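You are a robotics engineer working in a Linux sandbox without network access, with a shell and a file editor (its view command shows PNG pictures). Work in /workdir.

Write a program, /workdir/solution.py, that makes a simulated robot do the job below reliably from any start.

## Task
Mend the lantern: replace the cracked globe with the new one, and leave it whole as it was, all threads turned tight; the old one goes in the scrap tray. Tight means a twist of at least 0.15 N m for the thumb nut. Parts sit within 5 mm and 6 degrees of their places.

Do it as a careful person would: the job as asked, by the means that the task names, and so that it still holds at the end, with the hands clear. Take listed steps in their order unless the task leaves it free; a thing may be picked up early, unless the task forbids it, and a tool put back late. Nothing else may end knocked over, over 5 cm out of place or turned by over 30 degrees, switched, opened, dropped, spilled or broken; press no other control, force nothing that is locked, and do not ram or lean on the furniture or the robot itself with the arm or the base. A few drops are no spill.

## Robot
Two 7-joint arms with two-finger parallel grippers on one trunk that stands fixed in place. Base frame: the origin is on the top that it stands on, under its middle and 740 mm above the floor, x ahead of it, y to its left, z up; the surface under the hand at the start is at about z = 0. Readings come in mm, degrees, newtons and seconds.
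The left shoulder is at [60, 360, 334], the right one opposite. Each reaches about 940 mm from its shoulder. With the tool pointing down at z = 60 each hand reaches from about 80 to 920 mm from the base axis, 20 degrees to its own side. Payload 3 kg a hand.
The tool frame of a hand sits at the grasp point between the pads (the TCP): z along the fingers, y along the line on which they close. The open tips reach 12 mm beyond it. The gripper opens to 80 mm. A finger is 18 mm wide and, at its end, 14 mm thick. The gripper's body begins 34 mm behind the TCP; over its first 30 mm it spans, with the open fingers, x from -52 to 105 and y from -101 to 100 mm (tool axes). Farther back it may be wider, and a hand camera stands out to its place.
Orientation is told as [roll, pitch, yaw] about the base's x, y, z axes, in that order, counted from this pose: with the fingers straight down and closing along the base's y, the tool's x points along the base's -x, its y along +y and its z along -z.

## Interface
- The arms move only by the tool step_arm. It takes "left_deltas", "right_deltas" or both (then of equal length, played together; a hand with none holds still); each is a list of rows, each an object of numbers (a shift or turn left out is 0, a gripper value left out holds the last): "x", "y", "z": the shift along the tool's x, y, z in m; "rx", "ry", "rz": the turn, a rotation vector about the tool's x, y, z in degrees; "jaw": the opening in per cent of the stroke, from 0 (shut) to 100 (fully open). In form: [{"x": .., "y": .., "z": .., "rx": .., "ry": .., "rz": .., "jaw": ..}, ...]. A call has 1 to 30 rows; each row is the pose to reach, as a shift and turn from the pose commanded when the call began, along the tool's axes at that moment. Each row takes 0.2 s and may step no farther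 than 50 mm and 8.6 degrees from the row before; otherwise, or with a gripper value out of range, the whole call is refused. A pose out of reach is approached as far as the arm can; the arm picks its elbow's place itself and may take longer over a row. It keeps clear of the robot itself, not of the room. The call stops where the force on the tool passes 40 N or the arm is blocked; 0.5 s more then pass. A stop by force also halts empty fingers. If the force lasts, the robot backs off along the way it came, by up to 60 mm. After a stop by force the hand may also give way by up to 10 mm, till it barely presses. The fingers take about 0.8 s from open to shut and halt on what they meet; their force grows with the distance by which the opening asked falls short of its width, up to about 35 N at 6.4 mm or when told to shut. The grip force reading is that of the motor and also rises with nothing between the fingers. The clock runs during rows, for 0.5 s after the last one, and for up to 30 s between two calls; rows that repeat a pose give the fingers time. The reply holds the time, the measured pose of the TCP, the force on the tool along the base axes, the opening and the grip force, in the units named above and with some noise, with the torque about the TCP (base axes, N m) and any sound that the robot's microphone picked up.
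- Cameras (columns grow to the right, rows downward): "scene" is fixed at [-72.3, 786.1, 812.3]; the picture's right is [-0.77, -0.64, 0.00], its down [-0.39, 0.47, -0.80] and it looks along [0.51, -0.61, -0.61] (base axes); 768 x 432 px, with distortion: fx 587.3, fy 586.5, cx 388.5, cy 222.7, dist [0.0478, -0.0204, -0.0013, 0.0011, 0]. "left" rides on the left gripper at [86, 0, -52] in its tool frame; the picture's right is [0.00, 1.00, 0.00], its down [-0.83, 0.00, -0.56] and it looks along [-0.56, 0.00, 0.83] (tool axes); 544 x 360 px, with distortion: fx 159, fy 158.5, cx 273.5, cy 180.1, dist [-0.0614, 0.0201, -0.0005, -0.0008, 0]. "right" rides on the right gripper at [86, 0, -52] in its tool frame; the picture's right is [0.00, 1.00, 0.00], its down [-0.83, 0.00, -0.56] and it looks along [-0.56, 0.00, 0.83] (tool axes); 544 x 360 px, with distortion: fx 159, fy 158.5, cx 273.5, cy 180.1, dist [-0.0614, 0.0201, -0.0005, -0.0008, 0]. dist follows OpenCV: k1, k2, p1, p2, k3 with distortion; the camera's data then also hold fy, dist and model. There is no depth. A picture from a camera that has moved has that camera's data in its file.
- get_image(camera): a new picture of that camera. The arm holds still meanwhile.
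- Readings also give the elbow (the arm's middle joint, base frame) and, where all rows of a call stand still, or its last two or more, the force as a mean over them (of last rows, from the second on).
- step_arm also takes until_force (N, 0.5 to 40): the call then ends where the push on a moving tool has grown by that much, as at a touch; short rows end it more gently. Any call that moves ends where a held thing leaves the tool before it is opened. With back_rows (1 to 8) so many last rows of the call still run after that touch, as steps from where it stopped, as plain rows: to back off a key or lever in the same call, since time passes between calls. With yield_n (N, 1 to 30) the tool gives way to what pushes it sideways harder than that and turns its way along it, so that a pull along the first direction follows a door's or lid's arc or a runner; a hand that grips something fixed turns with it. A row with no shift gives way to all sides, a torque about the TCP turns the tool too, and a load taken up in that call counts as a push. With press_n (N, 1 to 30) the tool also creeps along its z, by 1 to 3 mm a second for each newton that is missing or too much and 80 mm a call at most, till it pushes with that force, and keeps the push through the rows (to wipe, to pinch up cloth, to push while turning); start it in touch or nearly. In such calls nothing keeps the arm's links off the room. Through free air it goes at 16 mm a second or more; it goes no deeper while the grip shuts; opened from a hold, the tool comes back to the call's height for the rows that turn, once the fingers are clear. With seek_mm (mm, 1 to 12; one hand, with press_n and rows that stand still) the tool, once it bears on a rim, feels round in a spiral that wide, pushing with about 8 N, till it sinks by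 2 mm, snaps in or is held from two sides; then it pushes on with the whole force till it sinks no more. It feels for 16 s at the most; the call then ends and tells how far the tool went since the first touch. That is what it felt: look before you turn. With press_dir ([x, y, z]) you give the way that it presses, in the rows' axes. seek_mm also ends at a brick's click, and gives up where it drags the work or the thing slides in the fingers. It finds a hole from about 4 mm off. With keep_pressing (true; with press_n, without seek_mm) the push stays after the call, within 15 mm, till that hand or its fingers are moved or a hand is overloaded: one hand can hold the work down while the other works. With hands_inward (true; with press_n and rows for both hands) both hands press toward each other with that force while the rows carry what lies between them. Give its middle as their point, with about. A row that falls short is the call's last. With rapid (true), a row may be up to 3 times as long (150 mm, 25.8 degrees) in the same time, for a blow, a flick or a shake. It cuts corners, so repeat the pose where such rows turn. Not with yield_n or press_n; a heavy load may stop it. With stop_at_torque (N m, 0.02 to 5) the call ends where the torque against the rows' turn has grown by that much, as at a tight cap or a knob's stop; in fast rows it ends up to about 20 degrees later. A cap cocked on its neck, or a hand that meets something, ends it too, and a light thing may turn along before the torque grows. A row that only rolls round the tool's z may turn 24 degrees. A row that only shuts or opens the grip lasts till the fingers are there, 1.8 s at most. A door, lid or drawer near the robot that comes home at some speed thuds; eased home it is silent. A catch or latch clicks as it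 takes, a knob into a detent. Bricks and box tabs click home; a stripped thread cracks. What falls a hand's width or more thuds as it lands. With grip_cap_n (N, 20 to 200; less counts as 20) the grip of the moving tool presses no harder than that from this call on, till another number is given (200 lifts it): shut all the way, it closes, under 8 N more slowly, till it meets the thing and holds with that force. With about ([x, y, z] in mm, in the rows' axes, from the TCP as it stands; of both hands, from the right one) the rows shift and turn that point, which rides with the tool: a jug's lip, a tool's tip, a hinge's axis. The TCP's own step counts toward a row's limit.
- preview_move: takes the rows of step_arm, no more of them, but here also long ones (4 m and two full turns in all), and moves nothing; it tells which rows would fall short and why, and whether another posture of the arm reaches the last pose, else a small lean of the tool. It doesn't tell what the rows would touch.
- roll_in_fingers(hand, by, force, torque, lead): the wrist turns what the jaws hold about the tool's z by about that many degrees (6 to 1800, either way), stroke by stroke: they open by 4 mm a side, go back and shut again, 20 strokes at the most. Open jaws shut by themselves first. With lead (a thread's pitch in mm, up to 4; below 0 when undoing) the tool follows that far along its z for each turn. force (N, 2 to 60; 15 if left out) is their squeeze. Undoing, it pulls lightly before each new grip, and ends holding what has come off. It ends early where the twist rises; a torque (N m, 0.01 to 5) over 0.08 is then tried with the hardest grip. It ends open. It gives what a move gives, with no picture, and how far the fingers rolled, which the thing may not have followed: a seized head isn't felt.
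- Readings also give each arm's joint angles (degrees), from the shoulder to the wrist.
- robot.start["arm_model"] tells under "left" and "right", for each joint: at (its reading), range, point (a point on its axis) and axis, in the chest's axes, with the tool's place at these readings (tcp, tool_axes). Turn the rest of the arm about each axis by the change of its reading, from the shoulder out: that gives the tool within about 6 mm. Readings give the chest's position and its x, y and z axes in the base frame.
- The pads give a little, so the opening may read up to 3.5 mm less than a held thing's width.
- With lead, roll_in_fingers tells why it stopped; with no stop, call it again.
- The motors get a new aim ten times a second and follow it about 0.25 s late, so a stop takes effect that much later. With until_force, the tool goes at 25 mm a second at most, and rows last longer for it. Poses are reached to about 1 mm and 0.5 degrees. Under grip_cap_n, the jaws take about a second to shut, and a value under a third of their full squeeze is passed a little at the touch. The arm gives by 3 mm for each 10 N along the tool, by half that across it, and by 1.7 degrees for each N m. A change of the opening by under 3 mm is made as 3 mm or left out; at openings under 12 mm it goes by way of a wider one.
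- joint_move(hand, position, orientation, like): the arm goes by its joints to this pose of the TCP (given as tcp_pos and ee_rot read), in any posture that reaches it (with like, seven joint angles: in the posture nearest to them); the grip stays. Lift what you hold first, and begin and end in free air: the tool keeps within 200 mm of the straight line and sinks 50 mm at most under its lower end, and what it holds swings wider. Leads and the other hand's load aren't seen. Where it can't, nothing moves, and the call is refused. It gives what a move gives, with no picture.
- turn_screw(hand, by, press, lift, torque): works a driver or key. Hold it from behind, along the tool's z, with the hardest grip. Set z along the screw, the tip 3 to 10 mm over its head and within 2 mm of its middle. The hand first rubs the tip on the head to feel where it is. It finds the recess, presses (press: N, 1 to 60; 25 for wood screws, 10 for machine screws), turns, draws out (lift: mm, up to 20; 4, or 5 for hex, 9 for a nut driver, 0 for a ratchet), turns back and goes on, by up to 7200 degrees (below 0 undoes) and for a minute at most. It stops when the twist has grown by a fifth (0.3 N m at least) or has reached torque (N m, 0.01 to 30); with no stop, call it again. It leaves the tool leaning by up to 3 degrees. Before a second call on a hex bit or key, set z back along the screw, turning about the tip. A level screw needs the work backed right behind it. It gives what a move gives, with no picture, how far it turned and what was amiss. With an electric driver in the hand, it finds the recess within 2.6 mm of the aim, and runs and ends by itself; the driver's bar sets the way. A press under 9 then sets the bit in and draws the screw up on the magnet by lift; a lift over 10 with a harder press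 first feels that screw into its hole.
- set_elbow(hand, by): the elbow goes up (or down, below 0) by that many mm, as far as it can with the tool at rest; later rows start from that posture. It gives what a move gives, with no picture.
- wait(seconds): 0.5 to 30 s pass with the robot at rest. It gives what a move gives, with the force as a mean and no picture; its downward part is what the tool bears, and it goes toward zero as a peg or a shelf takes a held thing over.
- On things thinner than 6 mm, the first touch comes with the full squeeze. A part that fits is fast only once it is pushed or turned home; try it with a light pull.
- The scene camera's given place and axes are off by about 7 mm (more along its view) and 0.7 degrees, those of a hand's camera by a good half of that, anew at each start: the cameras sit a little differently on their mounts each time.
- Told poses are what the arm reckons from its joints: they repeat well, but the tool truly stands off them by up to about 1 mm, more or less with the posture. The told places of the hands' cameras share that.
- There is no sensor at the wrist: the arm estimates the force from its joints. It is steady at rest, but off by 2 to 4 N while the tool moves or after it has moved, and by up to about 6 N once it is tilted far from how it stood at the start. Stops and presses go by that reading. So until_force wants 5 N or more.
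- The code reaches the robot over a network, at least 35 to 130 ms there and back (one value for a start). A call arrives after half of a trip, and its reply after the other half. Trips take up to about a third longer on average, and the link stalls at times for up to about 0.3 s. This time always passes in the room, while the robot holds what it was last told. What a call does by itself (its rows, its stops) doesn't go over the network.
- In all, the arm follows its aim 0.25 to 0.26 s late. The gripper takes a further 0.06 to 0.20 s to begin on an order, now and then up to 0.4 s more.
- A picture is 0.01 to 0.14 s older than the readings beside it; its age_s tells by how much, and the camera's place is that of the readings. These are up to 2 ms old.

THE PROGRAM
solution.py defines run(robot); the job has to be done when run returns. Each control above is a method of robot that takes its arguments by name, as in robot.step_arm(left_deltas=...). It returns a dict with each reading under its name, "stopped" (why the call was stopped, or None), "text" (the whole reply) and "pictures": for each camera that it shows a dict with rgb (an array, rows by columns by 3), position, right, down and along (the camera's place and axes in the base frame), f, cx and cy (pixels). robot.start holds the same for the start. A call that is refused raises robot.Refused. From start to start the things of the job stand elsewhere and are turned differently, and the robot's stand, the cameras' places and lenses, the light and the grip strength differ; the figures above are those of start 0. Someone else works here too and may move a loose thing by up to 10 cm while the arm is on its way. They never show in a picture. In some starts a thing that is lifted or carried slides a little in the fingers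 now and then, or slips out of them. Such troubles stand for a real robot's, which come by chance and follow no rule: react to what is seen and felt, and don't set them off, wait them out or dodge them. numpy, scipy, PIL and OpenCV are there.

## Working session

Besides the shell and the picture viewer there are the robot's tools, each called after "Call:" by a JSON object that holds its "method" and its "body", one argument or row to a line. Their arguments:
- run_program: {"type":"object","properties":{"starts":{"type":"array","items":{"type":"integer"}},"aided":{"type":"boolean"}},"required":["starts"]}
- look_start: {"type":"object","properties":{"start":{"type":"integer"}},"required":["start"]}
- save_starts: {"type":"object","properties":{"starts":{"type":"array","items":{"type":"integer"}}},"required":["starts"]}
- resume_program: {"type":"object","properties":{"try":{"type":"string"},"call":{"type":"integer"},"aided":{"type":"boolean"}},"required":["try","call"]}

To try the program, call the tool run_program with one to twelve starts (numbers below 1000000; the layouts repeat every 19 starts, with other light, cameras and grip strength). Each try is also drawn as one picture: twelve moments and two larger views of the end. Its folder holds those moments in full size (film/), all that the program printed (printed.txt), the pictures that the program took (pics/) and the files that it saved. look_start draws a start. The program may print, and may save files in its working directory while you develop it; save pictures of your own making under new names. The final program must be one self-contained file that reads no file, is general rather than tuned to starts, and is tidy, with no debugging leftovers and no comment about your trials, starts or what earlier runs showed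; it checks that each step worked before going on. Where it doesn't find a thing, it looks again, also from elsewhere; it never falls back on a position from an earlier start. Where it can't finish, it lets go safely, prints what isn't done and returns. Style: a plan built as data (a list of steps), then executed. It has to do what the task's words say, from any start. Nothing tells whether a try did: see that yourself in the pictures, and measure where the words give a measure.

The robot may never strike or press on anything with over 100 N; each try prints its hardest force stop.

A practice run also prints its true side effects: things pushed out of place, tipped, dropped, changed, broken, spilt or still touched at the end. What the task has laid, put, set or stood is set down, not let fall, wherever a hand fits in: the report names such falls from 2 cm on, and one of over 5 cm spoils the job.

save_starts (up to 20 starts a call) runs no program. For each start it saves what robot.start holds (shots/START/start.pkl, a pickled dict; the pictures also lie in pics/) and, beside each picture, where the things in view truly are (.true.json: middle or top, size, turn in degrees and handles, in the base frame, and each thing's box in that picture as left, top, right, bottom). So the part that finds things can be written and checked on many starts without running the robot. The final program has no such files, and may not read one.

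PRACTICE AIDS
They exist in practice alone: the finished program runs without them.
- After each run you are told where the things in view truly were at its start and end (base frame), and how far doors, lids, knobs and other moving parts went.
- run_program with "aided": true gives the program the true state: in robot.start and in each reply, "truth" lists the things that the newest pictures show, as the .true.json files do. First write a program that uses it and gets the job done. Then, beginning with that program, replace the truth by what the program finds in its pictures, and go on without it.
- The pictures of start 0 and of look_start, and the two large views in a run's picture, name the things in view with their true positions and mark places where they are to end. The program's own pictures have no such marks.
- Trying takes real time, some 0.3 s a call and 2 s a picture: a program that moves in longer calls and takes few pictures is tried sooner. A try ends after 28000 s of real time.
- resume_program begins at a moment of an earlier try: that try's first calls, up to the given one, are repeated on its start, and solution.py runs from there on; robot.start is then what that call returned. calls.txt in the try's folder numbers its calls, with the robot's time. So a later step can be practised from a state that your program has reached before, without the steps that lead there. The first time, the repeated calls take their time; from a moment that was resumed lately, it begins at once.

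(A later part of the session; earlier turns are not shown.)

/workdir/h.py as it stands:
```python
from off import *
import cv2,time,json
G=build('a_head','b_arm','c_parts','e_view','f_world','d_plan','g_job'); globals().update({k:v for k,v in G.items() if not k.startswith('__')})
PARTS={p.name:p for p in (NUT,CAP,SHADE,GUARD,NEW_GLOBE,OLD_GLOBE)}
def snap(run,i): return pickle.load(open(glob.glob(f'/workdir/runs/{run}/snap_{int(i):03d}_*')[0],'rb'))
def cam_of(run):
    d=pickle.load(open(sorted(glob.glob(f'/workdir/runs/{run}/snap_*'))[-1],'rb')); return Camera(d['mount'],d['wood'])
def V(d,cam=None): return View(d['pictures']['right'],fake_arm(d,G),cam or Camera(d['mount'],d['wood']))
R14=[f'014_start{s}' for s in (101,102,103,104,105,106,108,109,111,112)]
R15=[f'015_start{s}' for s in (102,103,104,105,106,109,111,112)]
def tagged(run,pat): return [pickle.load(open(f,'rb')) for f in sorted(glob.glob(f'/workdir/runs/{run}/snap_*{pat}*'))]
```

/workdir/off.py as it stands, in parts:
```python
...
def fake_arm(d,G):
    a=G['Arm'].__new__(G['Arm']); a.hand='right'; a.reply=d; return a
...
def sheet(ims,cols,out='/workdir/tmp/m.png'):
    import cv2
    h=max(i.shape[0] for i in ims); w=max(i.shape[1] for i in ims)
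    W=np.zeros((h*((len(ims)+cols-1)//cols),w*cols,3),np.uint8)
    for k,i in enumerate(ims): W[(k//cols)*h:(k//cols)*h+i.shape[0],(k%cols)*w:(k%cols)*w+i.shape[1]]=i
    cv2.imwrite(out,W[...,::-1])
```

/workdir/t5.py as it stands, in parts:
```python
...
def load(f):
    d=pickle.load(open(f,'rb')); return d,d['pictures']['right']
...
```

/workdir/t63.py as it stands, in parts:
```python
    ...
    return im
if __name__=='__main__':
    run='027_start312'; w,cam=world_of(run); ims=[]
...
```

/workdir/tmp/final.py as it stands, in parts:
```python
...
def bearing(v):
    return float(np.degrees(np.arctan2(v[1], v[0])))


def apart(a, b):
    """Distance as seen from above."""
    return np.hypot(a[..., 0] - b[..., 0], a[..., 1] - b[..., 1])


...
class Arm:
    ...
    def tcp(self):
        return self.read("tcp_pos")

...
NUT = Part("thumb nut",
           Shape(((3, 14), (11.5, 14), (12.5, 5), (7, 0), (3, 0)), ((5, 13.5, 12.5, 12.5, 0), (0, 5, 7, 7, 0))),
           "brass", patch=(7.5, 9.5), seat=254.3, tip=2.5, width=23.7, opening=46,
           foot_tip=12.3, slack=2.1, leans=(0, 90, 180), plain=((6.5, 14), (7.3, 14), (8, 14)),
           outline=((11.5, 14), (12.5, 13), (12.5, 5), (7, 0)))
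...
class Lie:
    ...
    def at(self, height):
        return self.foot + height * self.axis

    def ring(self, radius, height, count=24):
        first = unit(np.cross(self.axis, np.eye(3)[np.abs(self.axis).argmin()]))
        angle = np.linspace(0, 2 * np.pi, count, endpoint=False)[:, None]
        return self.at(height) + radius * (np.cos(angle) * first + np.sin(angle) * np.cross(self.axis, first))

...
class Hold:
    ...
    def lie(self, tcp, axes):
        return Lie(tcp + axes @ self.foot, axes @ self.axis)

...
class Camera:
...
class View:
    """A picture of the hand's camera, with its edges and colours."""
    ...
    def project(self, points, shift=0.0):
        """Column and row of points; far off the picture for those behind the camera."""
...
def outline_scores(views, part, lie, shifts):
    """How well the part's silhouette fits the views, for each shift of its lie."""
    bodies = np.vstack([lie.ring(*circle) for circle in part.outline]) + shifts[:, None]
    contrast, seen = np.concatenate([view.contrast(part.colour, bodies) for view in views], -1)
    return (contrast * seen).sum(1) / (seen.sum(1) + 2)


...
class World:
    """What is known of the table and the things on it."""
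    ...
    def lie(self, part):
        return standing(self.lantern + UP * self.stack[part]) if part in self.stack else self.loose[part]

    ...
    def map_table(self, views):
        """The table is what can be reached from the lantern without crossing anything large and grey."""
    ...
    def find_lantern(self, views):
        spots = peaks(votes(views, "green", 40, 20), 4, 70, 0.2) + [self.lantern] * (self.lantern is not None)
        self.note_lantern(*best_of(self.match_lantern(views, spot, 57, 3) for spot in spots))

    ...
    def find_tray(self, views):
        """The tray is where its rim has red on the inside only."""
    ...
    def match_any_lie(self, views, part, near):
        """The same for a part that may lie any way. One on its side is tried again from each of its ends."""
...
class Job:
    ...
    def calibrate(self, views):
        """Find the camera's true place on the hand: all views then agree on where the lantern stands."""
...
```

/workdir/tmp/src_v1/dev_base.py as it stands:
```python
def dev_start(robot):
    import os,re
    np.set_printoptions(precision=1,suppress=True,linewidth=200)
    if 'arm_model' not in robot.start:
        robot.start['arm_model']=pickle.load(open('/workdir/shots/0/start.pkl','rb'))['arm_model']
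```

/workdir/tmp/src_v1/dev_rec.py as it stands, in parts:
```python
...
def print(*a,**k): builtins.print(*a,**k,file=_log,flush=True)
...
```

Call:
{"method": "run_program", "body": {
  "starts": [400,401,402,403,404,405,406,407,408,409,410,411]
}}

```text
start 400: the program ran to its end; ended at 870 s after 337 calls; force stops 0; side effects: none; picture: runs/032_start400/film.png
truly, at the start (base frame, mm): gas lantern base middle [367.0, 207.0, 129.0], turned -105.0 degrees; new globe middle [338.0, 56.0, 41.0], turned -70.0 degrees; globe guard middle [367.0, 207.0, 167.0], turned -105.0 degrees; lantern shade middle [367.0, 207.0, 220.0], turned -105.0 degrees; vent cap middle [367.0, 207.0, 240.0], turned -105.0 degrees; thumb nut middle [367.0, 207.0, 255.0], turned -105.0 degrees; cracked globe middle [367.0, 207.0, 159.0], turned -105.0 degrees; scrap top [332.0, -159.0, 4.0], turned -93.0 degrees; leaflet middle [590.0, 479.0, 133.0], turned -80.0 degrees
truly, at the end (base frame, mm): gas lantern base middle [366.0, 207.0, 129.0], turned -105.0 degrees; new globe middle [366.0, 206.0, 159.0], turned -103.0 degrees; globe guard middle [366.0, 208.0, 167.0], turned -105.0 degrees; lantern shade middle [367.0, 206.0, 219.0], turned -97.0 degrees; vent cap middle [366.0, 207.0, 240.0], turned -103.0 degrees; thumb nut middle [366.0, 207.0, 255.0], turned -173.0 degrees; cracked globe middle [333.0, -159.0, 45.0], turned 165.0 degrees; scrap top [332.0, -159.0, 4.0], turned -93.0 degrees
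move the left arm out of the way
find the lantern, the new globe and the scrap tray
unscrew the thumb nut and set it aside
lift off the vent cap
lift off the shade
lift off the globe guard
put the cracked globe into the scrap tray
fit the new globe
  trouble: the new globe is not in sight
put the globe guard back
put the shade back
put the vent cap back
set the thumb nut on its thread
turn the thumb nut tight
look the work over
The lantern is mended.

start 401: the program ran to its end; ended at 2382 s after 1145 calls; force stops 0; side effects: none; picture: runs/032_start401/film.png
truly, at the start (base frame, mm): gas lantern base middle [295.0, 213.0, 129.0], turned -104.0 degrees; new globe middle [428.0, 65.0, 41.0], turned 44.0 degrees; globe guard middle [295.0, 213.0, 167.0], turned -104.0 degrees; lantern shade middle [295.0, 213.0, 220.0], turned -104.0 degrees; vent cap middle [295.0, 213.0, 240.0], turned -104.0 degrees; thumb nut middle [295.0, 213.0, 255.0], turned -104.0 degrees; cracked globe middle [295.0, 213.0, 159.0], turned -104.0 degrees; scrap top [220.0, -78.0, 4.0], turned -102.0 degrees; leaflet middle [569.0, 435.0, 133.0], turned -104.0 degrees
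truly, at the end (base frame, mm): gas lantern base middle [295.0, 214.0, 129.0], turned -104.0 degrees; new globe middle [294.0, 213.0, 159.0], turned -18.0 degrees; globe guard middle [293.0, 212.0, 167.0], turned -103.0 degrees; lantern shade middle [294.0, 214.0, 220.0], turned -103.0 degrees; vent cap middle [294.0, 214.0, 240.0], turned -102.0 degrees; thumb nut middle [449.0, -7.0, 13.0], turned 46.0 degrees; cracked globe middle [209.0, -83.0, 45.0], turned 35.0 degrees; scrap top [220.0, -78.0, 4.0], turned -102.0 degrees
move the left arm out of the way
find the lantern, the new globe and the scrap tray
unscrew the thumb nut and set it aside
lift off the vent cap
lift off the shade
lift off the globe guard
put the cracked globe into the scrap tray
fit the new globe
put the globe guard back
put the shade back
put the vent cap back
set the thumb nut on its thread
  trouble: it slipped out of the fingers
  trouble: the thumb nut has moved
  trouble: the thumb nut is not in sight
  trouble: it slipped out of the fingers
  trouble: the thumb nut is not in sight
  trouble: the thumb nut is not in sight
  trouble: the thumb nut is not in sight
  trouble: the thumb nut is not in sight
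  trouble: the thumb nut is not in sight
  trouble: the thumb nut is not in sight
Not done: set the thumb nut on its thread; turn the thumb nut tight; look the work over

start 402: the program ran to its end; ended at 778 s after 312 calls; force stops 0; side effects: none; picture: runs/032_start402/film.png
truly, at the start (base frame, mm): gas lantern base middle [372.0, 127.0, 129.0], turned -133.0 degrees; new globe middle [416.0, -21.0, 41.0], turned 158.0 degrees; globe guard middle [372.0, 127.0, 167.0], turned -133.0 degrees; lantern shade middle [372.0, 127.0, 220.0], turned -133.0 degrees; vent cap middle [372.0, 127.0, 240.0], turned -133.0 degrees; thumb nut middle [372.0, 127.0, 255.0], turned -133.0 degrees; cracked globe middle [372.0, 127.0, 159.0], turned -133.0 degrees; scrap top [433.0, -263.0, 4.0], turned -92.0 degrees; leaflet middle [645.0, 388.0, 133.0], turned -97.0 degrees
truly, at the end (base frame, mm): gas lantern base middle [371.0, 127.0, 129.0], turned -133.0 degrees; new globe middle [371.0, 128.0, 159.0], turned 98.0 degrees; globe guard middle [372.0, 128.0, 167.0], turned -133.0 degrees; lantern shade middle [372.0, 127.0, 219.0], turned -129.0 degrees; vent cap middle [372.0, 127.0, 240.0], turned -134.0 degrees; thumb nut middle [371.0, 127.0, 255.0], turned -108.0 degrees; cracked globe middle [432.0, -261.0, 45.0], turned -133.0 degrees; scrap top [433.0, -263.0, 4.0], turned -92.0 degrees
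move the left arm out of the way
find the lantern, the new globe and the scrap tray
unscrew the thumb nut and set it aside
lift off the vent cap
lift off the shade
lift off the globe guard
put the cracked globe into the scrap tray
fit the new globe
put the globe guard back
put the shade back
put the vent cap back
set the thumb nut on its thread
turn the thumb nut tight
look the work over
The lantern is mended.

start 403: the program ran to its end; ended at 910 s after 371 calls; force stops 0; side effects: none; picture: runs/032_start403/film.png
truly, at the start (base frame, mm): gas lantern base middle [410.0, 90.0, 129.0], turned -98.0 degrees; new globe middle [320.0, -60.0, 41.0], turned 0.0 degrees; globe guard middle [410.0, 90.0, 167.0], turned -98.0 degrees; lantern shade middle [410.0, 90.0, 220.0], turned -98.0 degrees; vent cap middle [410.0, 90.0, 240.0], turned -98.0 degrees; thumb nut middle [410.0, 90.0, 255.0], turned -98.0 degrees; cracked globe middle [410.0, 90.0, 159.0], turned -98.0 degrees; scrap top [513.0, -257.0, 4.0], turned -123.0 degrees; leaflet middle [649.0, 380.0, 133.0], turned -88.0 degrees; scrap tray middle [513.0, -257.0, 15.0], turned -123.0 degrees
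truly, at the end (base frame, mm): gas lantern base middle [410.0, 90.0, 129.0], turned -98.0 degrees; new globe middle [410.0, 90.0, 159.0], turned 2.0 degrees; globe guard middle [411.0, 91.0, 167.0], turned -97.0 degrees; lantern shade middle [410.0, 90.0, 219.0], turned -98.0 degrees; vent cap middle [410.0, 90.0, 240.0], turned -109.0 degrees; thumb nut middle [410.0, 90.0, 255.0], turned 41.0 degrees; cracked globe middle [513.0, -254.0, 45.0], turned -98.0 degrees; scrap top [513.0, -257.0, 4.0], turned -123.0 degrees
move the left arm out of the way
find the lantern, the new globe and the scrap tray
unscrew the thumb nut and set it aside
  trouble: it slipped out of the fingers
lift off the vent cap
lift off the shade
lift off the globe guard
put the cracked globe into the scrap tray
fit the new globe
  trouble: the new globe is not in sight
put the globe guard back
put the shade back
put the vent cap back
set the thumb nut on its thread
turn the thumb nut tight
look the work over
The lantern is mended.

start 404: the program ran to its end; ended at 798 s after 309 calls; force stops 0; side effects: none; picture: runs/032_start404/film.png
truly, at the start (base frame, mm): gas lantern base middle [373.0, 105.0, 129.0], turned -114.0 degrees; new globe middle [526.0, -30.0, 41.0], turned -21.0 degrees; globe guard middle [373.0, 105.0, 167.0], turned -114.0 degrees; lantern shade middle [373.0, 105.0, 220.0], turned -114.0 degrees; vent cap middle [373.0, 105.0, 240.0], turned -114.0 degrees; thumb nut middle [373.0, 105.0, 255.0], turned -114.0 degrees; cracked globe middle [373.0, 105.0, 159.0], turned -114.0 degrees; scrap top [404.0, -252.0, 4.0], turned -119.0 degrees; leaflet middle [627.0, 330.0, 133.0], turned -99.0 degrees
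truly, at the end (base frame, mm): gas lantern base middle [373.0, 105.0, 129.0], turned -114.0 degrees; new globe middle [373.0, 106.0, 159.0], turned -21.0 degrees; globe guard middle [372.0, 107.0, 167.0], turned -113.0 degrees; lantern shade middle [373.0, 106.0, 219.0], turned -113.0 degrees; vent cap middle [373.0, 105.0, 240.0], turned -118.0 degrees; thumb nut middle [373.0, 105.0, 255.0], turned -111.0 degrees; cracked globe middle [407.0, -251.0, 45.0], turned -83.0 degrees; scrap top [404.0, -252.0, 4.0], turned -119.0 degrees
move the left arm out of the way
find the lantern, the new globe and the scrap tray
unscrew the thumb nut and set it aside
lift off the vent cap
lift off the shade
lift off the globe guard
put the cracked globe into the scrap tray
fit the new globe
put the globe guard back
put the shade back
put the vent cap back
set the thumb nut on its thread
turn the thumb nut tight
look the work over
The lantern is mended.

start 405: the program ran to its end; ended at 783 s after 314 calls; force stops 0; side effects: none; picture: runs/032_start405/film.png
truly, at the start (base frame, mm): gas lantern base middle [381.0, 106.0, 129.0], turned -109.0 degrees; new globe middle [271.0, -54.0, 41.0], turned 30.0 degrees; globe guard middle [381.0, 106.0, 167.0], turned -109.0 degrees; lantern shade middle [381.0, 106.0, 220.0], turned -109.0 degrees; vent cap middle [381.0, 106.0, 240.0], turned -109.0 degrees; thumb nut middle [381.0, 106.0, 255.0], turned -109.0 degrees; cracked globe middle [381.0, 106.0, 159.0], turned -109.0 degrees; scrap top [375.0, -220.0, 4.0], turned -119.0 degrees; leaflet middle [606.0, 392.0, 133.0], turned -93.0 degrees; scrap tray middle [375.0, -220.0, 15.0], turned -119.0 degrees
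truly, at the end (base frame, mm): gas lantern base middle [381.0, 106.0, 129.0], turned -110.0 degrees; new globe middle [382.0, 106.0, 159.0], turned 0.0 degrees; globe guard middle [382.0, 106.0, 167.0], turned -110.0 degrees; lantern shade middle [381.0, 106.0, 219.0], turned -106.0 degrees; vent cap middle [381.0, 105.0, 240.0], turned -103.0 degrees; thumb nut middle [381.0, 106.0, 255.0], turned -127.0 degrees; cracked globe middle [375.0, -218.0, 45.0], turned -115.0 degrees; scrap top [375.0, -220.0, 4.0], turned -119.0 degrees
move the left arm out of the way
find the lantern, the new globe and the scrap tray
unscrew the thumb nut and set it aside
lift off the vent cap
lift off the shade
lift off the globe guard
put the cracked globe into the scrap tray
fit the new globe
put the globe guard back
put the shade back
put the vent cap back
set the thumb nut on its thread
turn the thumb nut tight
look the work over
The lantern is mended.

start 406: the program ran to its end; ended at 886 s after 352 calls; force stops 0; side effects: none; picture: runs/032_start406/film.png
truly, at the start (base frame, mm): gas lantern base middle [339.0, 178.0, 129.0], turned -66.0 degrees; new globe middle [259.0, -35.0, 41.0], turned 108.0 degrees; globe guard middle [339.0, 178.0, 167.0], turned -66.0 degrees; lantern shade middle [339.0, 178.0, 220.0], turned -66.0 degrees; vent cap middle [339.0, 178.0, 240.0], turned -66.0 degrees; thumb nut middle [339.0, 178.0, 255.0], turned -66.0 degrees; cracked globe middle [339.0, 178.0, 159.0], turned -66.0 degrees; scrap top [462.0, -149.0, 4.0], turned -91.0 degrees
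truly, at the end (base frame, mm): gas lantern base middle [339.0, 177.0, 129.0], turned -66.0 degrees; new globe middle [338.0, 177.0, 159.0], turned 18.0 degrees; globe guard middle [337.0, 178.0, 167.0], turned 15.0 degrees; lantern shade middle [338.0, 178.0, 219.0], turned -68.0 degrees; vent cap middle [339.0, 178.0, 240.0], turned -66.0 degrees; thumb nut middle [339.0, 177.0, 255.0], turned -146.0 degrees; cracked globe middle [460.0, -150.0, 45.0], turned 146.0 degrees; scrap top [462.0, -149.0, 4.0], turned -91.0 degrees
move the left arm out of the way
find the lantern, the new globe and the scrap tray
unscrew the thumb nut and set it aside
lift off the vent cap
lift off the shade
lift off the globe guard
put the cracked globe into the scrap tray
  trouble: it slipped out of the fingers
fit the new globe
put the globe guard back
put the shade back
put the vent cap back
set the thumb nut on its thread
turn the thumb nut tight
look the work over
The lantern is mended.

start 407: the program ran to its end; ended at 812 s after 313 calls; force stops 0; side effects: none; picture: runs/032_start407/film.png
truly, at the start (base frame, mm): gas lantern base middle [390.0, 220.0, 129.0], turned -164.0 degrees; new globe middle [175.0, 23.0, 41.0], turned -155.0 degrees; globe guard middle [390.0, 220.0, 167.0], turned -164.0 degrees; lantern shade middle [390.0, 220.0, 220.0], turned -164.0 degrees; vent cap middle [390.0, 220.0, 240.0], turned -164.0 degrees; thumb nut middle [390.0, 220.0, 255.0], turned -164.0 degrees; cracked globe middle [390.0, 220.0, 159.0], turned -164.0 degrees; scrap top [426.0, -240.0, 4.0], turned -119.0 degrees; leaflet middle [595.0, 507.0, 133.0], turned -89.0 degrees
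truly, at the end (base frame, mm): gas lantern base middle [390.0, 220.0, 129.0], turned -165.0 degrees; new globe middle [389.0, 219.0, 159.0], turned 145.0 degrees; globe guard middle [389.0, 219.0, 167.0], turned -165.0 degrees; lantern shade middle [389.0, 220.0, 219.0], turned -167.0 degrees; vent cap middle [390.0, 220.0, 240.0], turned -164.0 degrees; thumb nut middle [390.0, 220.0, 255.0], turned 158.0 degrees; cracked globe middle [426.0, -240.0, 45.0], turned -134.0 degrees; scrap top [426.0, -240.0, 4.0], turned -119.0 degrees
move the left arm out of the way
find the lantern, the new globe and the scrap tray
unscrew the thumb nut and set it aside
lift off the vent cap
lift off the shade
lift off the globe guard
put the cracked globe into the scrap tray
fit the new globe
put the globe guard back
put the shade back
put the vent cap back
set the thumb nut on its thread
turn the thumb nut tight
look the work over
The lantern is mended.

start 408: the program ran to its end; ended at 830 s after 342 calls; force stops 0; side effects: none; picture: runs/032_start408/film.png
truly, at the start (base frame, mm): gas lantern base middle [291.0, 123.0, 129.0], turned -63.0 degrees; new globe middle [442.0, 82.0, 41.0], turned 101.0 degrees; globe guard middle [291.0, 123.0, 167.0], turned -63.0 degrees; lantern shade middle [291.0, 123.0, 220.0], turned -63.0 degrees; vent cap middle [291.0, 123.0, 240.0], turned -63.0 degrees; thumb nut middle [291.0, 123.0, 255.0], turned -63.0 degrees; cracked globe middle [291.0, 123.0, 159.0], turned -63.0 degrees; scrap top [262.0, -172.0, 4.0], turned -108.0 degrees; leaflet middle [634.0, 377.0, 133.0], turned -96.0 degrees
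truly, at the end (base frame, mm): gas lantern base middle [291.0, 124.0, 129.0], turned -72.0 degrees; new globe middle [291.0, 124.0, 159.0], turned 92.0 degrees; globe guard middle [291.0, 123.0, 167.0], turned -71.0 degrees; lantern shade middle [291.0, 124.0, 219.0], turned -71.0 degrees; vent cap middle [291.0, 124.0, 240.0], turned -75.0 degrees; thumb nut middle [291.0, 124.0, 255.0], turned -80.0 degrees; cracked globe middle [264.0, -171.0, 45.0], turned 27.0 degrees; scrap top [262.0, -172.0, 4.0], turned -108.0 degrees
move the left arm out of the way
find the lantern, the new globe and the scrap tray
unscrew the thumb nut and set it aside
lift off the vent cap
  trouble: it slipped out of the fingers
lift off the shade
lift off the globe guard
put the cracked globe into the scrap tray
fit the new globe
put the globe guard back
put the shade back
put the vent cap back
set the thumb nut on its thread
turn the thumb nut tight
look the work over
The lantern is mended.

start 409: the program ran to its end; ended at 775 s after 307 calls; force stops 0; side effects: none; picture: runs/032_start409/film.png
truly, at the start (base frame, mm): gas lantern base middle [315.0, 210.0, 129.0], turned -121.0 degrees; new globe middle [305.0, 33.0, 41.0], turned -116.0 degrees; globe guard middle [315.0, 210.0, 167.0], turned -121.0 degrees; lantern shade middle [315.0, 210.0, 220.0], turned -121.0 degrees; vent cap middle [315.0, 210.0, 240.0], turned -121.0 degrees; thumb nut middle [315.0, 210.0, 255.0], turned -121.0 degrees; cracked globe middle [315.0, 210.0, 159.0], turned -121.0 degrees; scrap top [524.0, -91.0, 4.0], turned -97.0 degrees; leaflet middle [632.0, 464.0, 133.0], turned -73.0 degrees
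truly, at the end (base frame, mm): gas lantern base middle [315.0, 210.0, 129.0], turned -121.0 degrees; new globe middle [315.0, 210.0, 159.0], turned -146.0 degrees; globe guard middle [314.0, 211.0, 167.0], turned -121.0 degrees; lantern shade middle [315.0, 209.0, 219.0], turned -120.0 degrees; vent cap middle [315.0, 210.0, 240.0], turned -122.0 degrees; thumb nut middle [315.0, 210.0, 255.0], turned -116.0 degrees; cracked globe middle [521.0, -93.0, 45.0], turned -151.0 degrees; scrap top [524.0, -91.0, 4.0], turned -97.0 degrees
move the left arm out of the way
find the lantern, the new globe and the scrap tray
unscrew the thumb nut and set it aside
lift off the vent cap
lift off the shade
lift off the globe guard
put the cracked globe into the scrap tray
fit the new globe
put the globe guard back
put the shade back
put the vent cap back
set the thumb nut on its thread
turn the thumb nut tight
look the work over
The lantern is mended.

start 410: the program ran to its end; ended at 886 s after 360 calls; force stops 0; side effects: none; picture: runs/032_start410/film.png
truly, at the start (base frame, mm): gas lantern base middle [492.0, 179.0, 129.0], turned -101.0 degrees; new globe middle [148.0, -8.0, 41.0], turned -54.0 degrees; globe guard middle [492.0, 179.0, 167.0], turned -101.0 degrees; lantern shade middle [492.0, 179.0, 220.0], turned -101.0 degrees; vent cap middle [492.0, 179.0, 240.0], turned -101.0 degrees; thumb nut middle [492.0, 179.0, 255.0], turned -101.0 degrees; cracked globe middle [492.0, 179.0, 159.0], turned -101.0 degrees; scrap top [487.0, -211.0, 4.0], turned -62.0 degrees
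truly, at the end (base frame, mm): gas lantern base middle [492.0, 179.0, 129.0], turned -101.0 degrees; new globe middle [492.0, 180.0, 159.0], turned -85.0 degrees; globe guard middle [493.0, 180.0, 167.0], turned -105.0 degrees; lantern shade middle [492.0, 180.0, 219.0], turned -99.0 degrees; vent cap middle [492.0, 179.0, 240.0], turned -101.0 degrees; thumb nut middle [492.0, 179.0, 255.0], turned -80.0 degrees; cracked globe middle [487.0, -209.0, 45.0], turned -163.0 degrees; scrap top [487.0, -211.0, 4.0], turned -62.0 degrees
move the left arm out of the way
find the lantern, the new globe and the scrap tray
unscrew the thumb nut and set it aside
lift off the vent cap
lift off the shade
lift off the globe guard
put the cracked globe into the scrap tray
fit the new globe
put the globe guard back
put the shade back
put the vent cap back
set the thumb nut on its thread
  trouble: it slipped out of the fingers
turn the thumb nut tight
look the work over
The lantern is mended.

start 411: the program ran to its end; ended at 793 s after 312 calls; force stops 0; side effects: none; picture: runs/032_start411/film.png
truly, at the start (base frame, mm): gas lantern base middle [220.0, 215.0, 129.0], turned -124.0 degrees; new globe middle [358.0, -23.0, 41.0], turned 155.0 degrees; globe guard middle [220.0, 215.0, 167.0], turned -124.0 degrees; lantern shade middle [220.0, 215.0, 220.0], turned -124.0 degrees; vent cap middle [220.0, 215.0, 240.0], turned -124.0 degrees; thumb nut middle [220.0, 215.0, 255.0], turned -124.0 degrees; cracked globe middle [220.0, 215.0, 159.0], turned -124.0 degrees; scrap top [198.0, -78.0, 4.0], turned -72.0 degrees; leaflet middle [563.0, 505.0, 133.0], turned -82.0 degrees
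truly, at the end (base frame, mm): gas lantern base middle [220.0, 215.0, 129.0], turned -124.0 degrees; new globe middle [220.0, 215.0, 159.0], turned 95.0 degrees; globe guard middle [220.0, 215.0, 167.0], turned -123.0 degrees; lantern shade middle [220.0, 215.0, 219.0], turned -124.0 degrees; vent cap middle [220.0, 214.0, 240.0], turned -112.0 degrees; thumb nut middle [220.0, 215.0, 255.0], turned -87.0 degrees; cracked globe middle [200.0, -77.0, 45.0], turned -94.0 degrees; scrap top [198.0, -78.0, 4.0], turned -72.0 degrees
move the left arm out of the way
find the lantern, the new globe and the scrap tray
unscrew the thumb nut and set it aside
lift off the vent cap
lift off the shade
lift off the globe guard
put the cracked globe into the scrap tray
fit the new globe
put the globe guard back
put the shade back
put the vent cap back
set the thumb nut on its thread
turn the thumb nut tight
look the work over
The lantern is mended.
```

```bash
cd /workdir; ls runs/032_start401 runs/032_start401/pics | head -20; ls runs/032_start401/pics | wc -l; grep -n -i "left the tool\|thud\|wait" runs/032_start401/calls.txt | cut -c1-200; sed -n 270,300p runs/032_start401/calls.txt | cut -c1-170
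```

```text
runs/032_start401:
calls.txt
film
film.png
pics
printed.txt
solution.py

runs/032_start401/pics:
000_left.json
000_left.png
000_right.json
000_right.png
000_scene.json
000_scene.png
003_right.json
003_right.png
006_right.json
006_right.png
008_right.json
686
347:347 655.1 s wait
554:554 1146.0 s wait
270 563.5 s step_arm
271 563.5 s get_image
272 564.4 s step_arm
273 565.2 s step_arm
274 566.0 s step_arm
275 566.8 s step_arm
276 568.0 s step_arm
277 569.1 s step_arm
278 569.9 s step_arm
279 570.0 s get_image
280 570.9 s step_arm
281 571.7 s step_arm
282 572.5 s step_arm
283 573.3 s step_arm
284 575.9 s step_arm
285 577.8 s step_arm
286 579.0 s step_arm
287 580.4 s step_arm
288 580.5 s get_image
289 581.7 s step_arm
290 585.7 s joint_move
291 585.7 s get_image
292 590.5 s joint_move
293 590.6 s get_image
294 592.8 s step_arm
295 592.9 s get_image
296 593.7 s step_arm
297 593.8 s get_image
298 596.2 s step_arm
299 597.0 s step_arm
300 597.8 s step_arm
```

View /workdir/runs/032_start401/film.png

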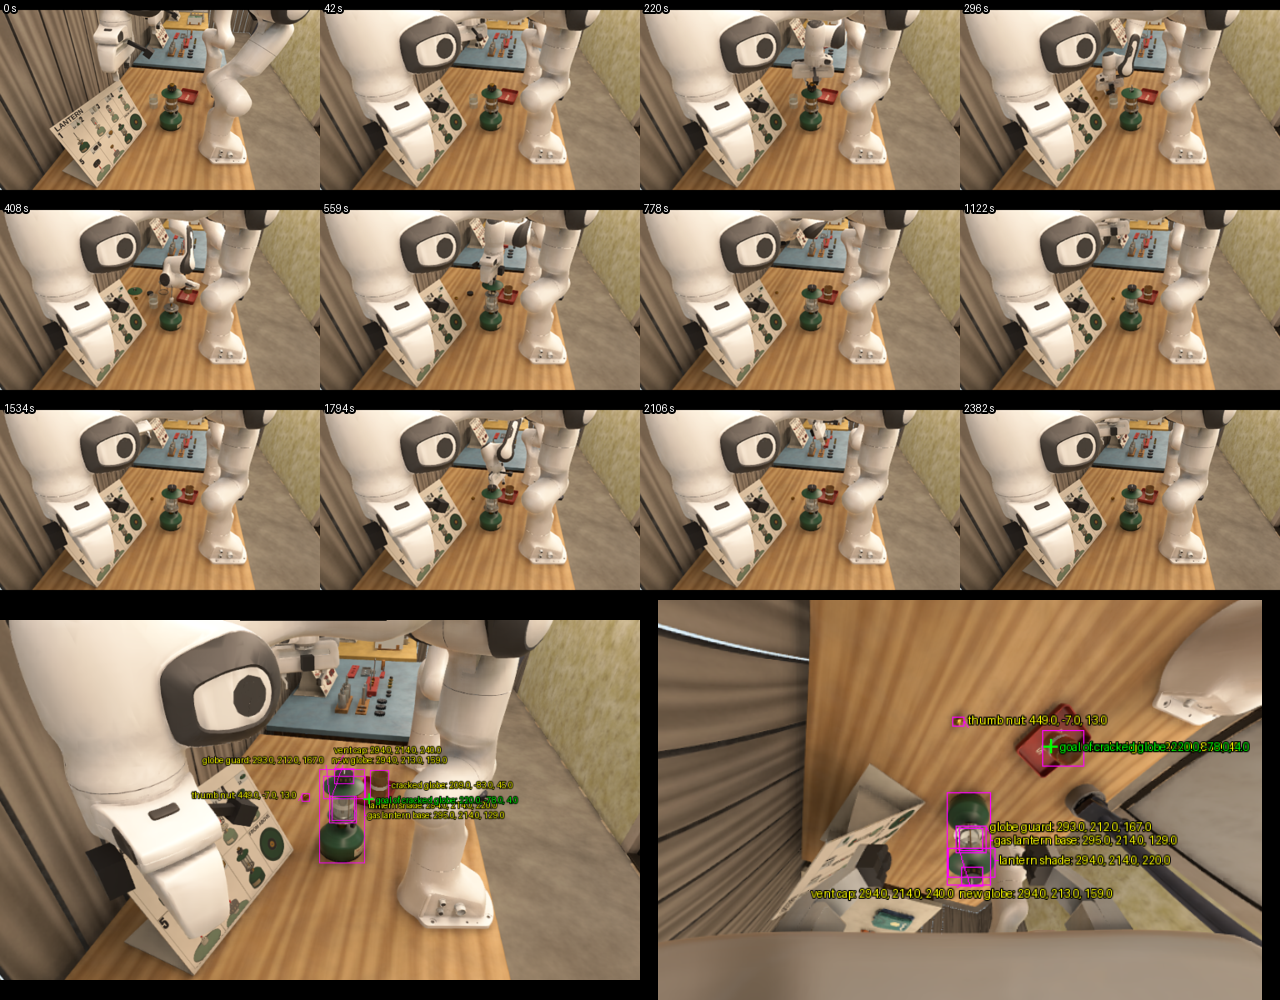

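```bash
cd /workdir; cat off.py; cat runs/032_start401/pics/003_right.json; echo; ls runs/032_start401/pics | grep png | tr '\n' ' ' | sed 's/_right.png//g'; grep -l "pics/" t*.py | head -20
```

```text
import pickle,glob,sys,os
import numpy as np
from types import SimpleNamespace as NS
np.set_printoptions(precision=2,suppress=True,linewidth=200)
def build(*names):
    src=''.join(open(f'/workdir/src/{n}.py').read() for n in names)
    import types; m=types.ModuleType('sol'); sys.modules['sol']=m; exec(compile(src,'sol','exec'),m.__dict__); return m.__dict__
def fake_arm(d,G):
    a=G['Arm'].__new__(G['Arm']); a.hand='right'; a.reply=d; return a
def snaps(run,pat): return [pickle.load(open(f,'rb')) for f in sorted(glob.glob(f'/workdir/runs/{run}/snap_*{pat}*.pkl'))]
def truth(d,n):
    for t in d['truth']:
        if t['name']==n: return t
def draw(G,view,match=None,x=None,crop=(172,90,372,310),sc=4,mask=False,txt=''):
    import cv2
    im=view.picture['rgb'].copy()
    if mask: im=(im*(0.6+0.4*view.open[...,None])).astype(np.uint8)
    l,t,r,b=crop; im=cv2.resize(im[t:b,l:r],None,fx=sc,fy=sc,interpolation=cv2.INTER_CUBIC)
    if match is not None:
        for v,p,n in match.trace(x[None]):
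            if v is view:
                for u in p[0]: cv2.circle(im,(int(round((u[0]-l+.5)*sc-.5)),int(round((u[1]-t+.5)*sc-.5))),1,(0,255,255),-1)
    cv2.putText(im,txt,(3,14),0,0.5,(255,0,255),1)
    return im
def sheet(ims,cols,out='/workdir/tmp/m.png'):
    import cv2
    h=max(i.shape[0] for i in ims); w=max(i.shape[1] for i in ims)
    W=np.zeros((h*((len(ims)+cols-1)//cols),w*cols,3),np.uint8)
    for k,i in enumerate(ims): W[(k//cols)*h:(k//cols)*h+i.shape[0],(k%cols)*w:(k%cols)*w+i.shape[1]]=i
    cv2.imwrite(out,W[...,::-1])
{"position": [292.4, -59.7, 563.7], "right": [0.0004, 1.0, 0.0036], "down": [0.9869, -0.001, 0.1612], "along": [0.1612, 0.0035, -0.9869], "f": 159.0, "cx": 273.5, "cy": 180.1, "fy": 158.5, "dist": [-0.0614, 0.0201, -0.0005, -0.0008, 0], "model": "radial", "age_s": 0.124}
000_left.png 000 000_scene.png 003 006 008 011 013 017 020 022 028 031 033 037 040 042 044 060 066 069 071 073 076 085 091 094 097 099 1003 1005 1007 1012 1014 1016 101 1020 1022 1024 1028 1030 1032 1036 1038 1040 1042 1044 1047 1049 1051 1055 1057 1059 1063 1065 1067 1072 1074 1076 1080 1082 1084 1087 1089 1091 1093 1102 1110 1112 1114 1117 1119 111 1121 1129 1137 1139 1141 1144 1146 1148 1157 1165 1167 1169 116 1173 1175 1177 1185 1193 1195 1197 119 122 124 126 137 142 145 148 150 152 163 168 171 173 175 177 186 197 200 202 204 206 215 225 228 230 233 235 243 251 260 268 276 284 292 299 307 316 319 322 324 326 334 342 350 360 363 365 367 369 382 384 386 388 390 393 395 398 401 403 406 408 412 414 416 418 420 422 425 427 431 433 435 437 439 442 444 446 451 453 455 459 461 463 467 469 471 476 478 480 484 486 488 491 494 496 498 506 514 516 518 522 524 526 535 543 545 547 551 553 555 563 571 573 575 579 581 583 591 598 600 602 604 606 609 611 614 618 620 622 625 627 629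 631 641 649 651 653 656 658 660 669 677 679 681 684 686 688 695 703 705 707 711 713 715 717 719 722 724 726 730 733 735 739 741 743 747 749 751 755 757 759 763 765 767 770 773 775 777 786 794 796 798 801 803 805 813 822 824 826 830 832 834 836 838 841 843 845 849 851 853 857 859 862 866 868 870 874 876 878 880 882 885 887 889 893 895 897 901 903 905 910 912 914 918 920 922 925 927 929 931 940 948 950 952 956 958 960 968 976 978 980 984 986 988 990 992 995 997 999 t21.py
t3.py
```

```bash
cd /workdir; cat > cl.py <<'E'
from h import *
def pics(run): return sorted(int(os.path.basename(f).split('_')[0]) for f in glob.glob(f'/workdir/runs/{run}/pics/*_right.png'))
def P(run,i):
    p=json.load(open(f'/workdir/runs/{run}/pics/{i:03d}_right.json')); p['rgb']=cv2.imread(f'/workdir/runs/{run}/pics/{i:03d}_right.png')[...,::-1].copy(); return p
def arm_of(p,start,width=80):
    s=start['pictures']['right']; A0=np.column_stack([s[k] for k in('right','down','along')]); a0=fake_arm(start,G)
    rel=a0.axes.T@A0; off=a0.axes.T@(np.array(s['position'])-a0.tcp)
    axes=np.column_stack([p[k] for k in('right','down','along')])@rel.T
    return NS(axes=axes,tcp=np.array(p['position'])-axes@off,width=width)
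START=pickle.load(open('/workdir/shots/0/start.pkl','rb'))
def CV(run,i,cam,width=80):
    p=P(run,i); return View(p,arm_of(p,START,width),cam)
def setup(run):
    cam=Camera(np.zeros(6)); ids=pics(run)[1:]; vs=[CV(run,i,cam) for i in ids[:5]]; w=World()
    w.find_lantern(vs); w.find_tray(vs); w.map_table(vs)
    j=NS(world=w,camera=cam,look_over=lambda *a:[CV(run,i,cam) for i in ids[5:8]]); Job.calibrate(j,vs)
    w.find_tray(vs); w.map_table(vs); return w,cam,vs
if __name__=='__main__':
    run=sys.argv[1]; cols,sc=int(sys.argv[2]),float(sys.argv[3]); ims=[]
    for i in sys.argv[4:]:
        i,*c=i.split(':'); im=P(run,int(i))['rgb']
        if c: l,t,r,b=map(int,c[0].split(',')); im=im[t:b,l:r]
        im=cv2.resize(im,None,fx=sc,fy=sc,interpolation=cv2.INTER_CUBIC); cv2.putText(im,i,(3,14),0,0.5,(255,0,255),1); ims.append(im)
    sheet(ims,cols)
E
python3 cl.py 032_start401 4 0.75 598 600 602 604 606 609 611 614 618 620 622 625 627 629 631 641 649 651 653 656
```

```text
(no output)
```

View /workdir/tmp/m.png

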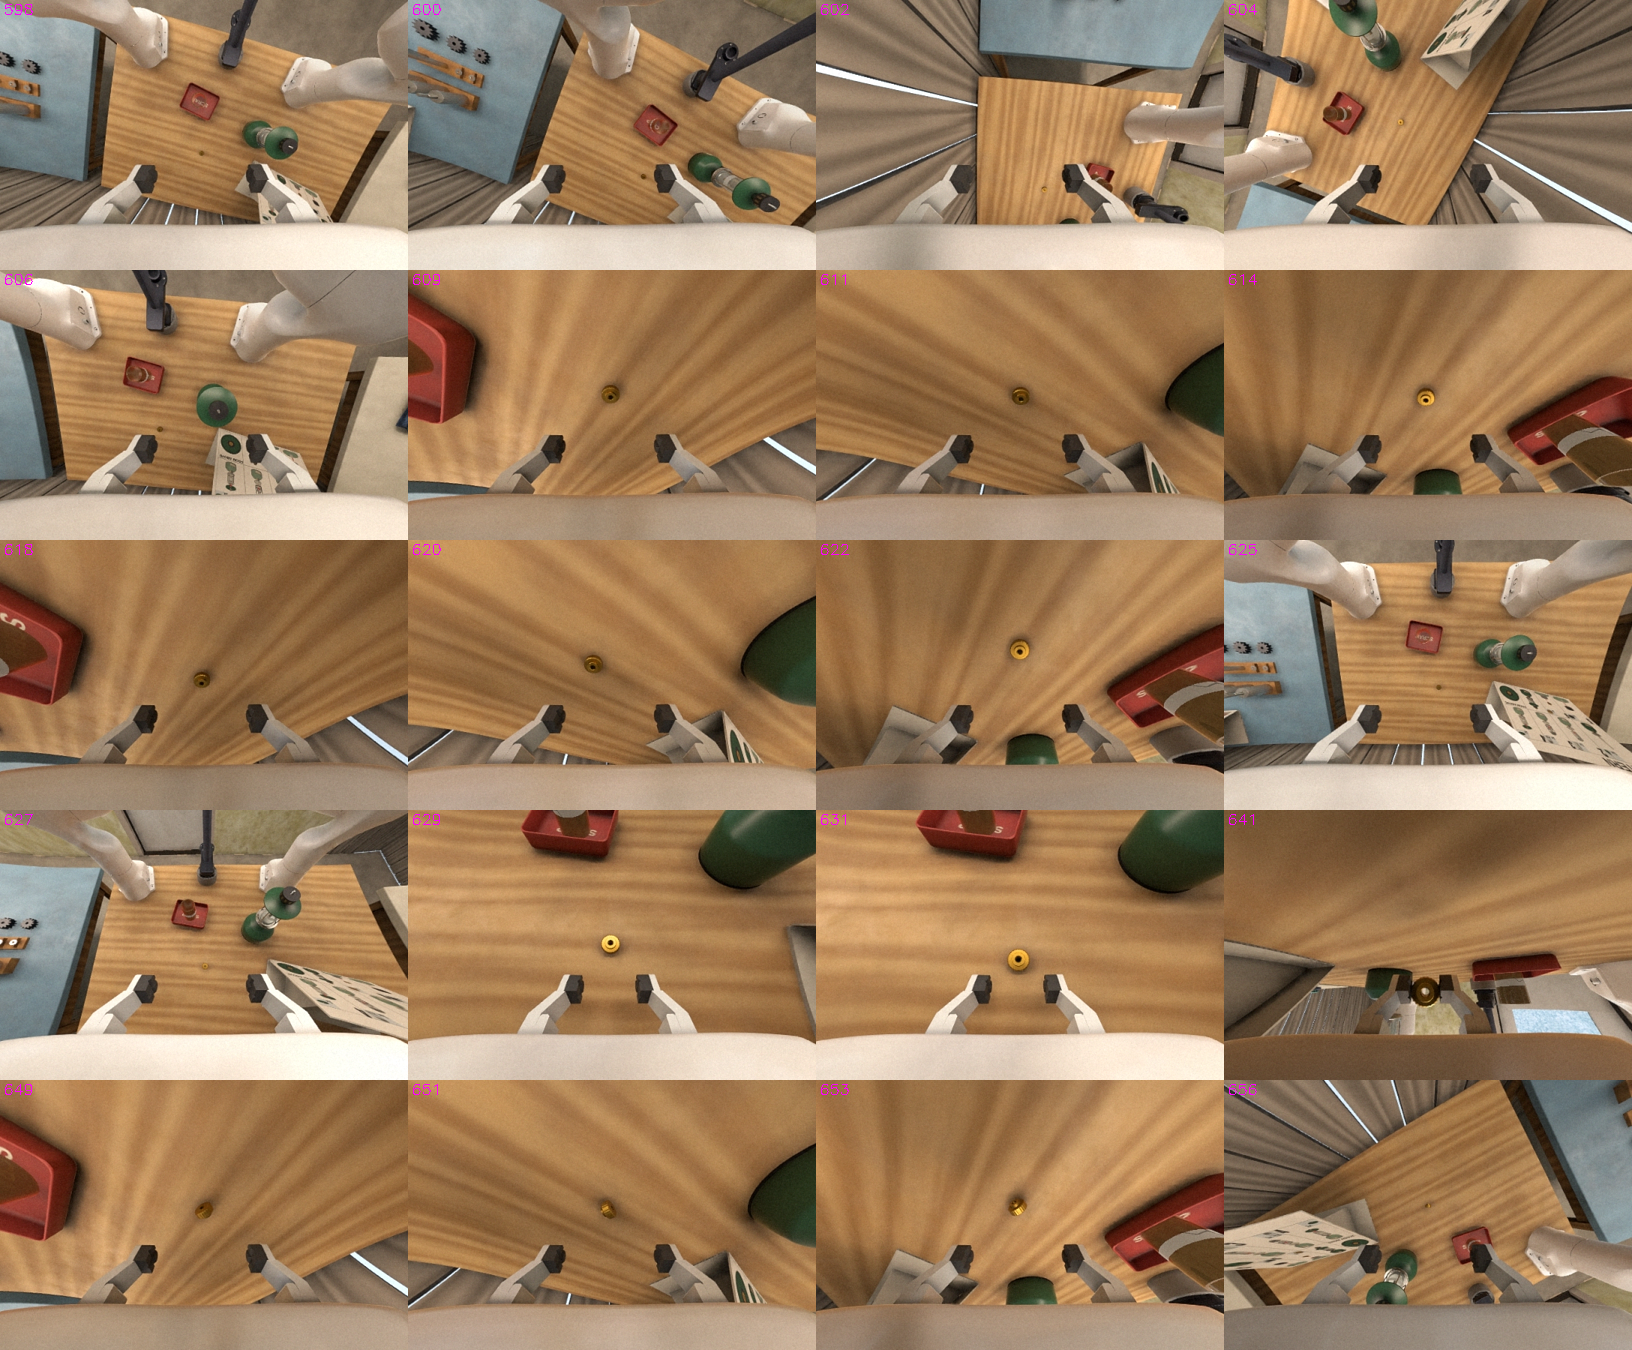

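```bash
cd /workdir; cat > t79.py <<'E'
from cl import *
run='032_start401'; w,cam,vs=setup(run); print(w.lantern,cam.mount,cam.wood)
pickle.dump((w.__dict__,cam.mount,cam.wood),open('tmp/w401.pkl','wb')) if 0 else None
ids=[i for i in pics(run) if i>360]
# close looks at the nut
k=0; out=[]
while k<len(ids):
    ps=[P(run,i) for i in ids[k:k+3]]; ar=[arm_of(p,START) for p in ps]
    if len(ar)==3 and all(80<a.tcp[2]<110 for a in ar) and max(apart(a.tcp,ar[0].tcp) for a in ar)<3:
        spot=ar[0].tcp*[1,1,0]
        if apart(spot,np.array([449,-7]))<60 or ids[k]<600:
            v=[CV(run,i,cam) for i in ids[k:k+3]]; lie,sc=w.match_any_lie(v,NUT,spot)
            print(ids[k:k+3],spot[:2],'c',lie.at(7),f'lean {lie.lean:.0f} az {bearing(lie.axis):.0f} score {sc:.2f}',flush=True)
        k+=3
    else: k+=1
E
python3 t79.py
```

```text
[291.98 213.09   0.  ] [ 2.97  2.19 -2.6  -0.8  -0.23  0.26] [0.3  0.46]
[393, 395, 398] [568.41   5.38] c [568.55   7.45   7.  ] lean 180 az -0 score 0.46
[451, 453, 455] [558.49 -74.09] c [580.59 -65.89   7.  ] lean 180 az -0 score 0.41
[484, 486, 488] [593.05 -91.27] c [579.86 -67.42   6.99] lean 180 az -0 score 0.37
[543, 545, 547] [442.9   -5.03] c [443.21  -5.94   7.  ] lean 180 az -0 score 0.40
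[571, 573, 575] [443.35  -5.18] c [448.68 -10.08  12.5 ] lean 90 az 159 score 0.30
[609, 611, 614] [453.38 -13.9 ] c [455.16 -12.74   6.98] lean 180 az -0 score 0.39
[677, 679, 681] [447.12  -0.33] c [448.74  -2.38   7.01] lean 180 az -0 score 0.43
[703, 705, 707] [448.27  -0.21] c [451.94  -3.31  12.5 ] lean 90 az -21 score 0.30
[722, 724, 726] [448.64   0.44] c [453.54  -3.2   12.5 ] lean 90 az -33 score 0.30
[763, 765, 767] [472.5  10.2] c [451.62  -3.52  12.5 ] lean 90 az -18 score 0.26
[794, 796, 798] [443.3  -3.8] c [445.6   -5.7    6.99] lean 180 az -0 score 0.45
[822, 824, 826] [443.37  -5.3 ] c [445.54  -8.9   12.5 ] lean 90 az -21 score 0.29
[841, 843, 845] [442.92  -9.34] c [448.25  -9.73  12.5 ] lean 90 az 159 score 0.28
[893, 895, 897] [438.39 -28.54] c [446.95  -9.47  12.5 ] lean 90 az -39 score 0.30
[976, 978, 980] [443.52  -5.02] c [450.36  -8.91  12.5 ] lean 90 az 159 score 0.30
[995, 997, 999] [443.65  -5.05] c [450.02  -8.83  12.5 ] lean 90 az 162 score 0.28
[1003, 1005, 1007] [467.99 -15.04] c [447.97  -7.57  12.5 ] lean 90 az -36 score 0.28
[1110, 1112, 1114] [442.35  -5.41] c [443.35  -7.4    7.  ] lean 180 az -0 score 0.32
[1165, 1167, 1169] [443.12  -3.92] c [444.77  -5.68   6.99] lean 180 az -0 score 0.49
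```

```bash
cd /workdir; cat > t80.py <<'E'
from cl import *
run='032_start401'; w,cam,vs=setup(run); ims=[]
for tri in ([571,573,575],[703,705,707],[976,978,980],[1110,1112,1114]):
    v=[CV(run,i,cam) for i in tri]; spot=arm_of(P(run,tri[0]),START).tcp*[1,1,0]
    lie,sc=w.match_any_lie(v,NUT,spot); print(tri,lie.at(7),lie.lean,sc,outline_scores(v,NUT,lie,np.zeros((1,3))))
    for x in v:
        c=x.project(lie.at(7)).astype(int); l,t=c-25
        a=cv2.resize(x.picture['rgb'][t:t+50,l:l+50],None,fx=5,fy=5,interpolation=cv2.INTER_CUBIC)
        b=cv2.resize(np.repeat((x.colours['brass'][t:t+50,l:l+50,None]*255).astype(np.uint8),3,2),None,fx=5,fy=5,interpolation=cv2.INTER_NEAREST)
        for r,h in NUT.outline:
            for p in x.project(lie.ring(r,h,30)): cv2.circle(b,tuple(((p-[l,t]+.5)*5).astype(int).tolist()),1,(255,0,0),-1)
        ims+= [a,b]
sheet(ims,6)
E
python3 t80.py
```

```text
[571, 573, 575] [448.68 -10.08  12.5 ] 90.0 0.3024814639265675 [0.5]
[703, 705, 707] [451.94  -3.31  12.5 ] 90.0 0.30187764255338345 [0.5]
[976, 978, 980] [450.36  -8.91  12.5 ] 90.0 0.2964324331410263 [0.5]
[1110, 1112, 1114] [443.35  -7.4    7.  ] 180.0 0.3247767068259014 [0.48]
```

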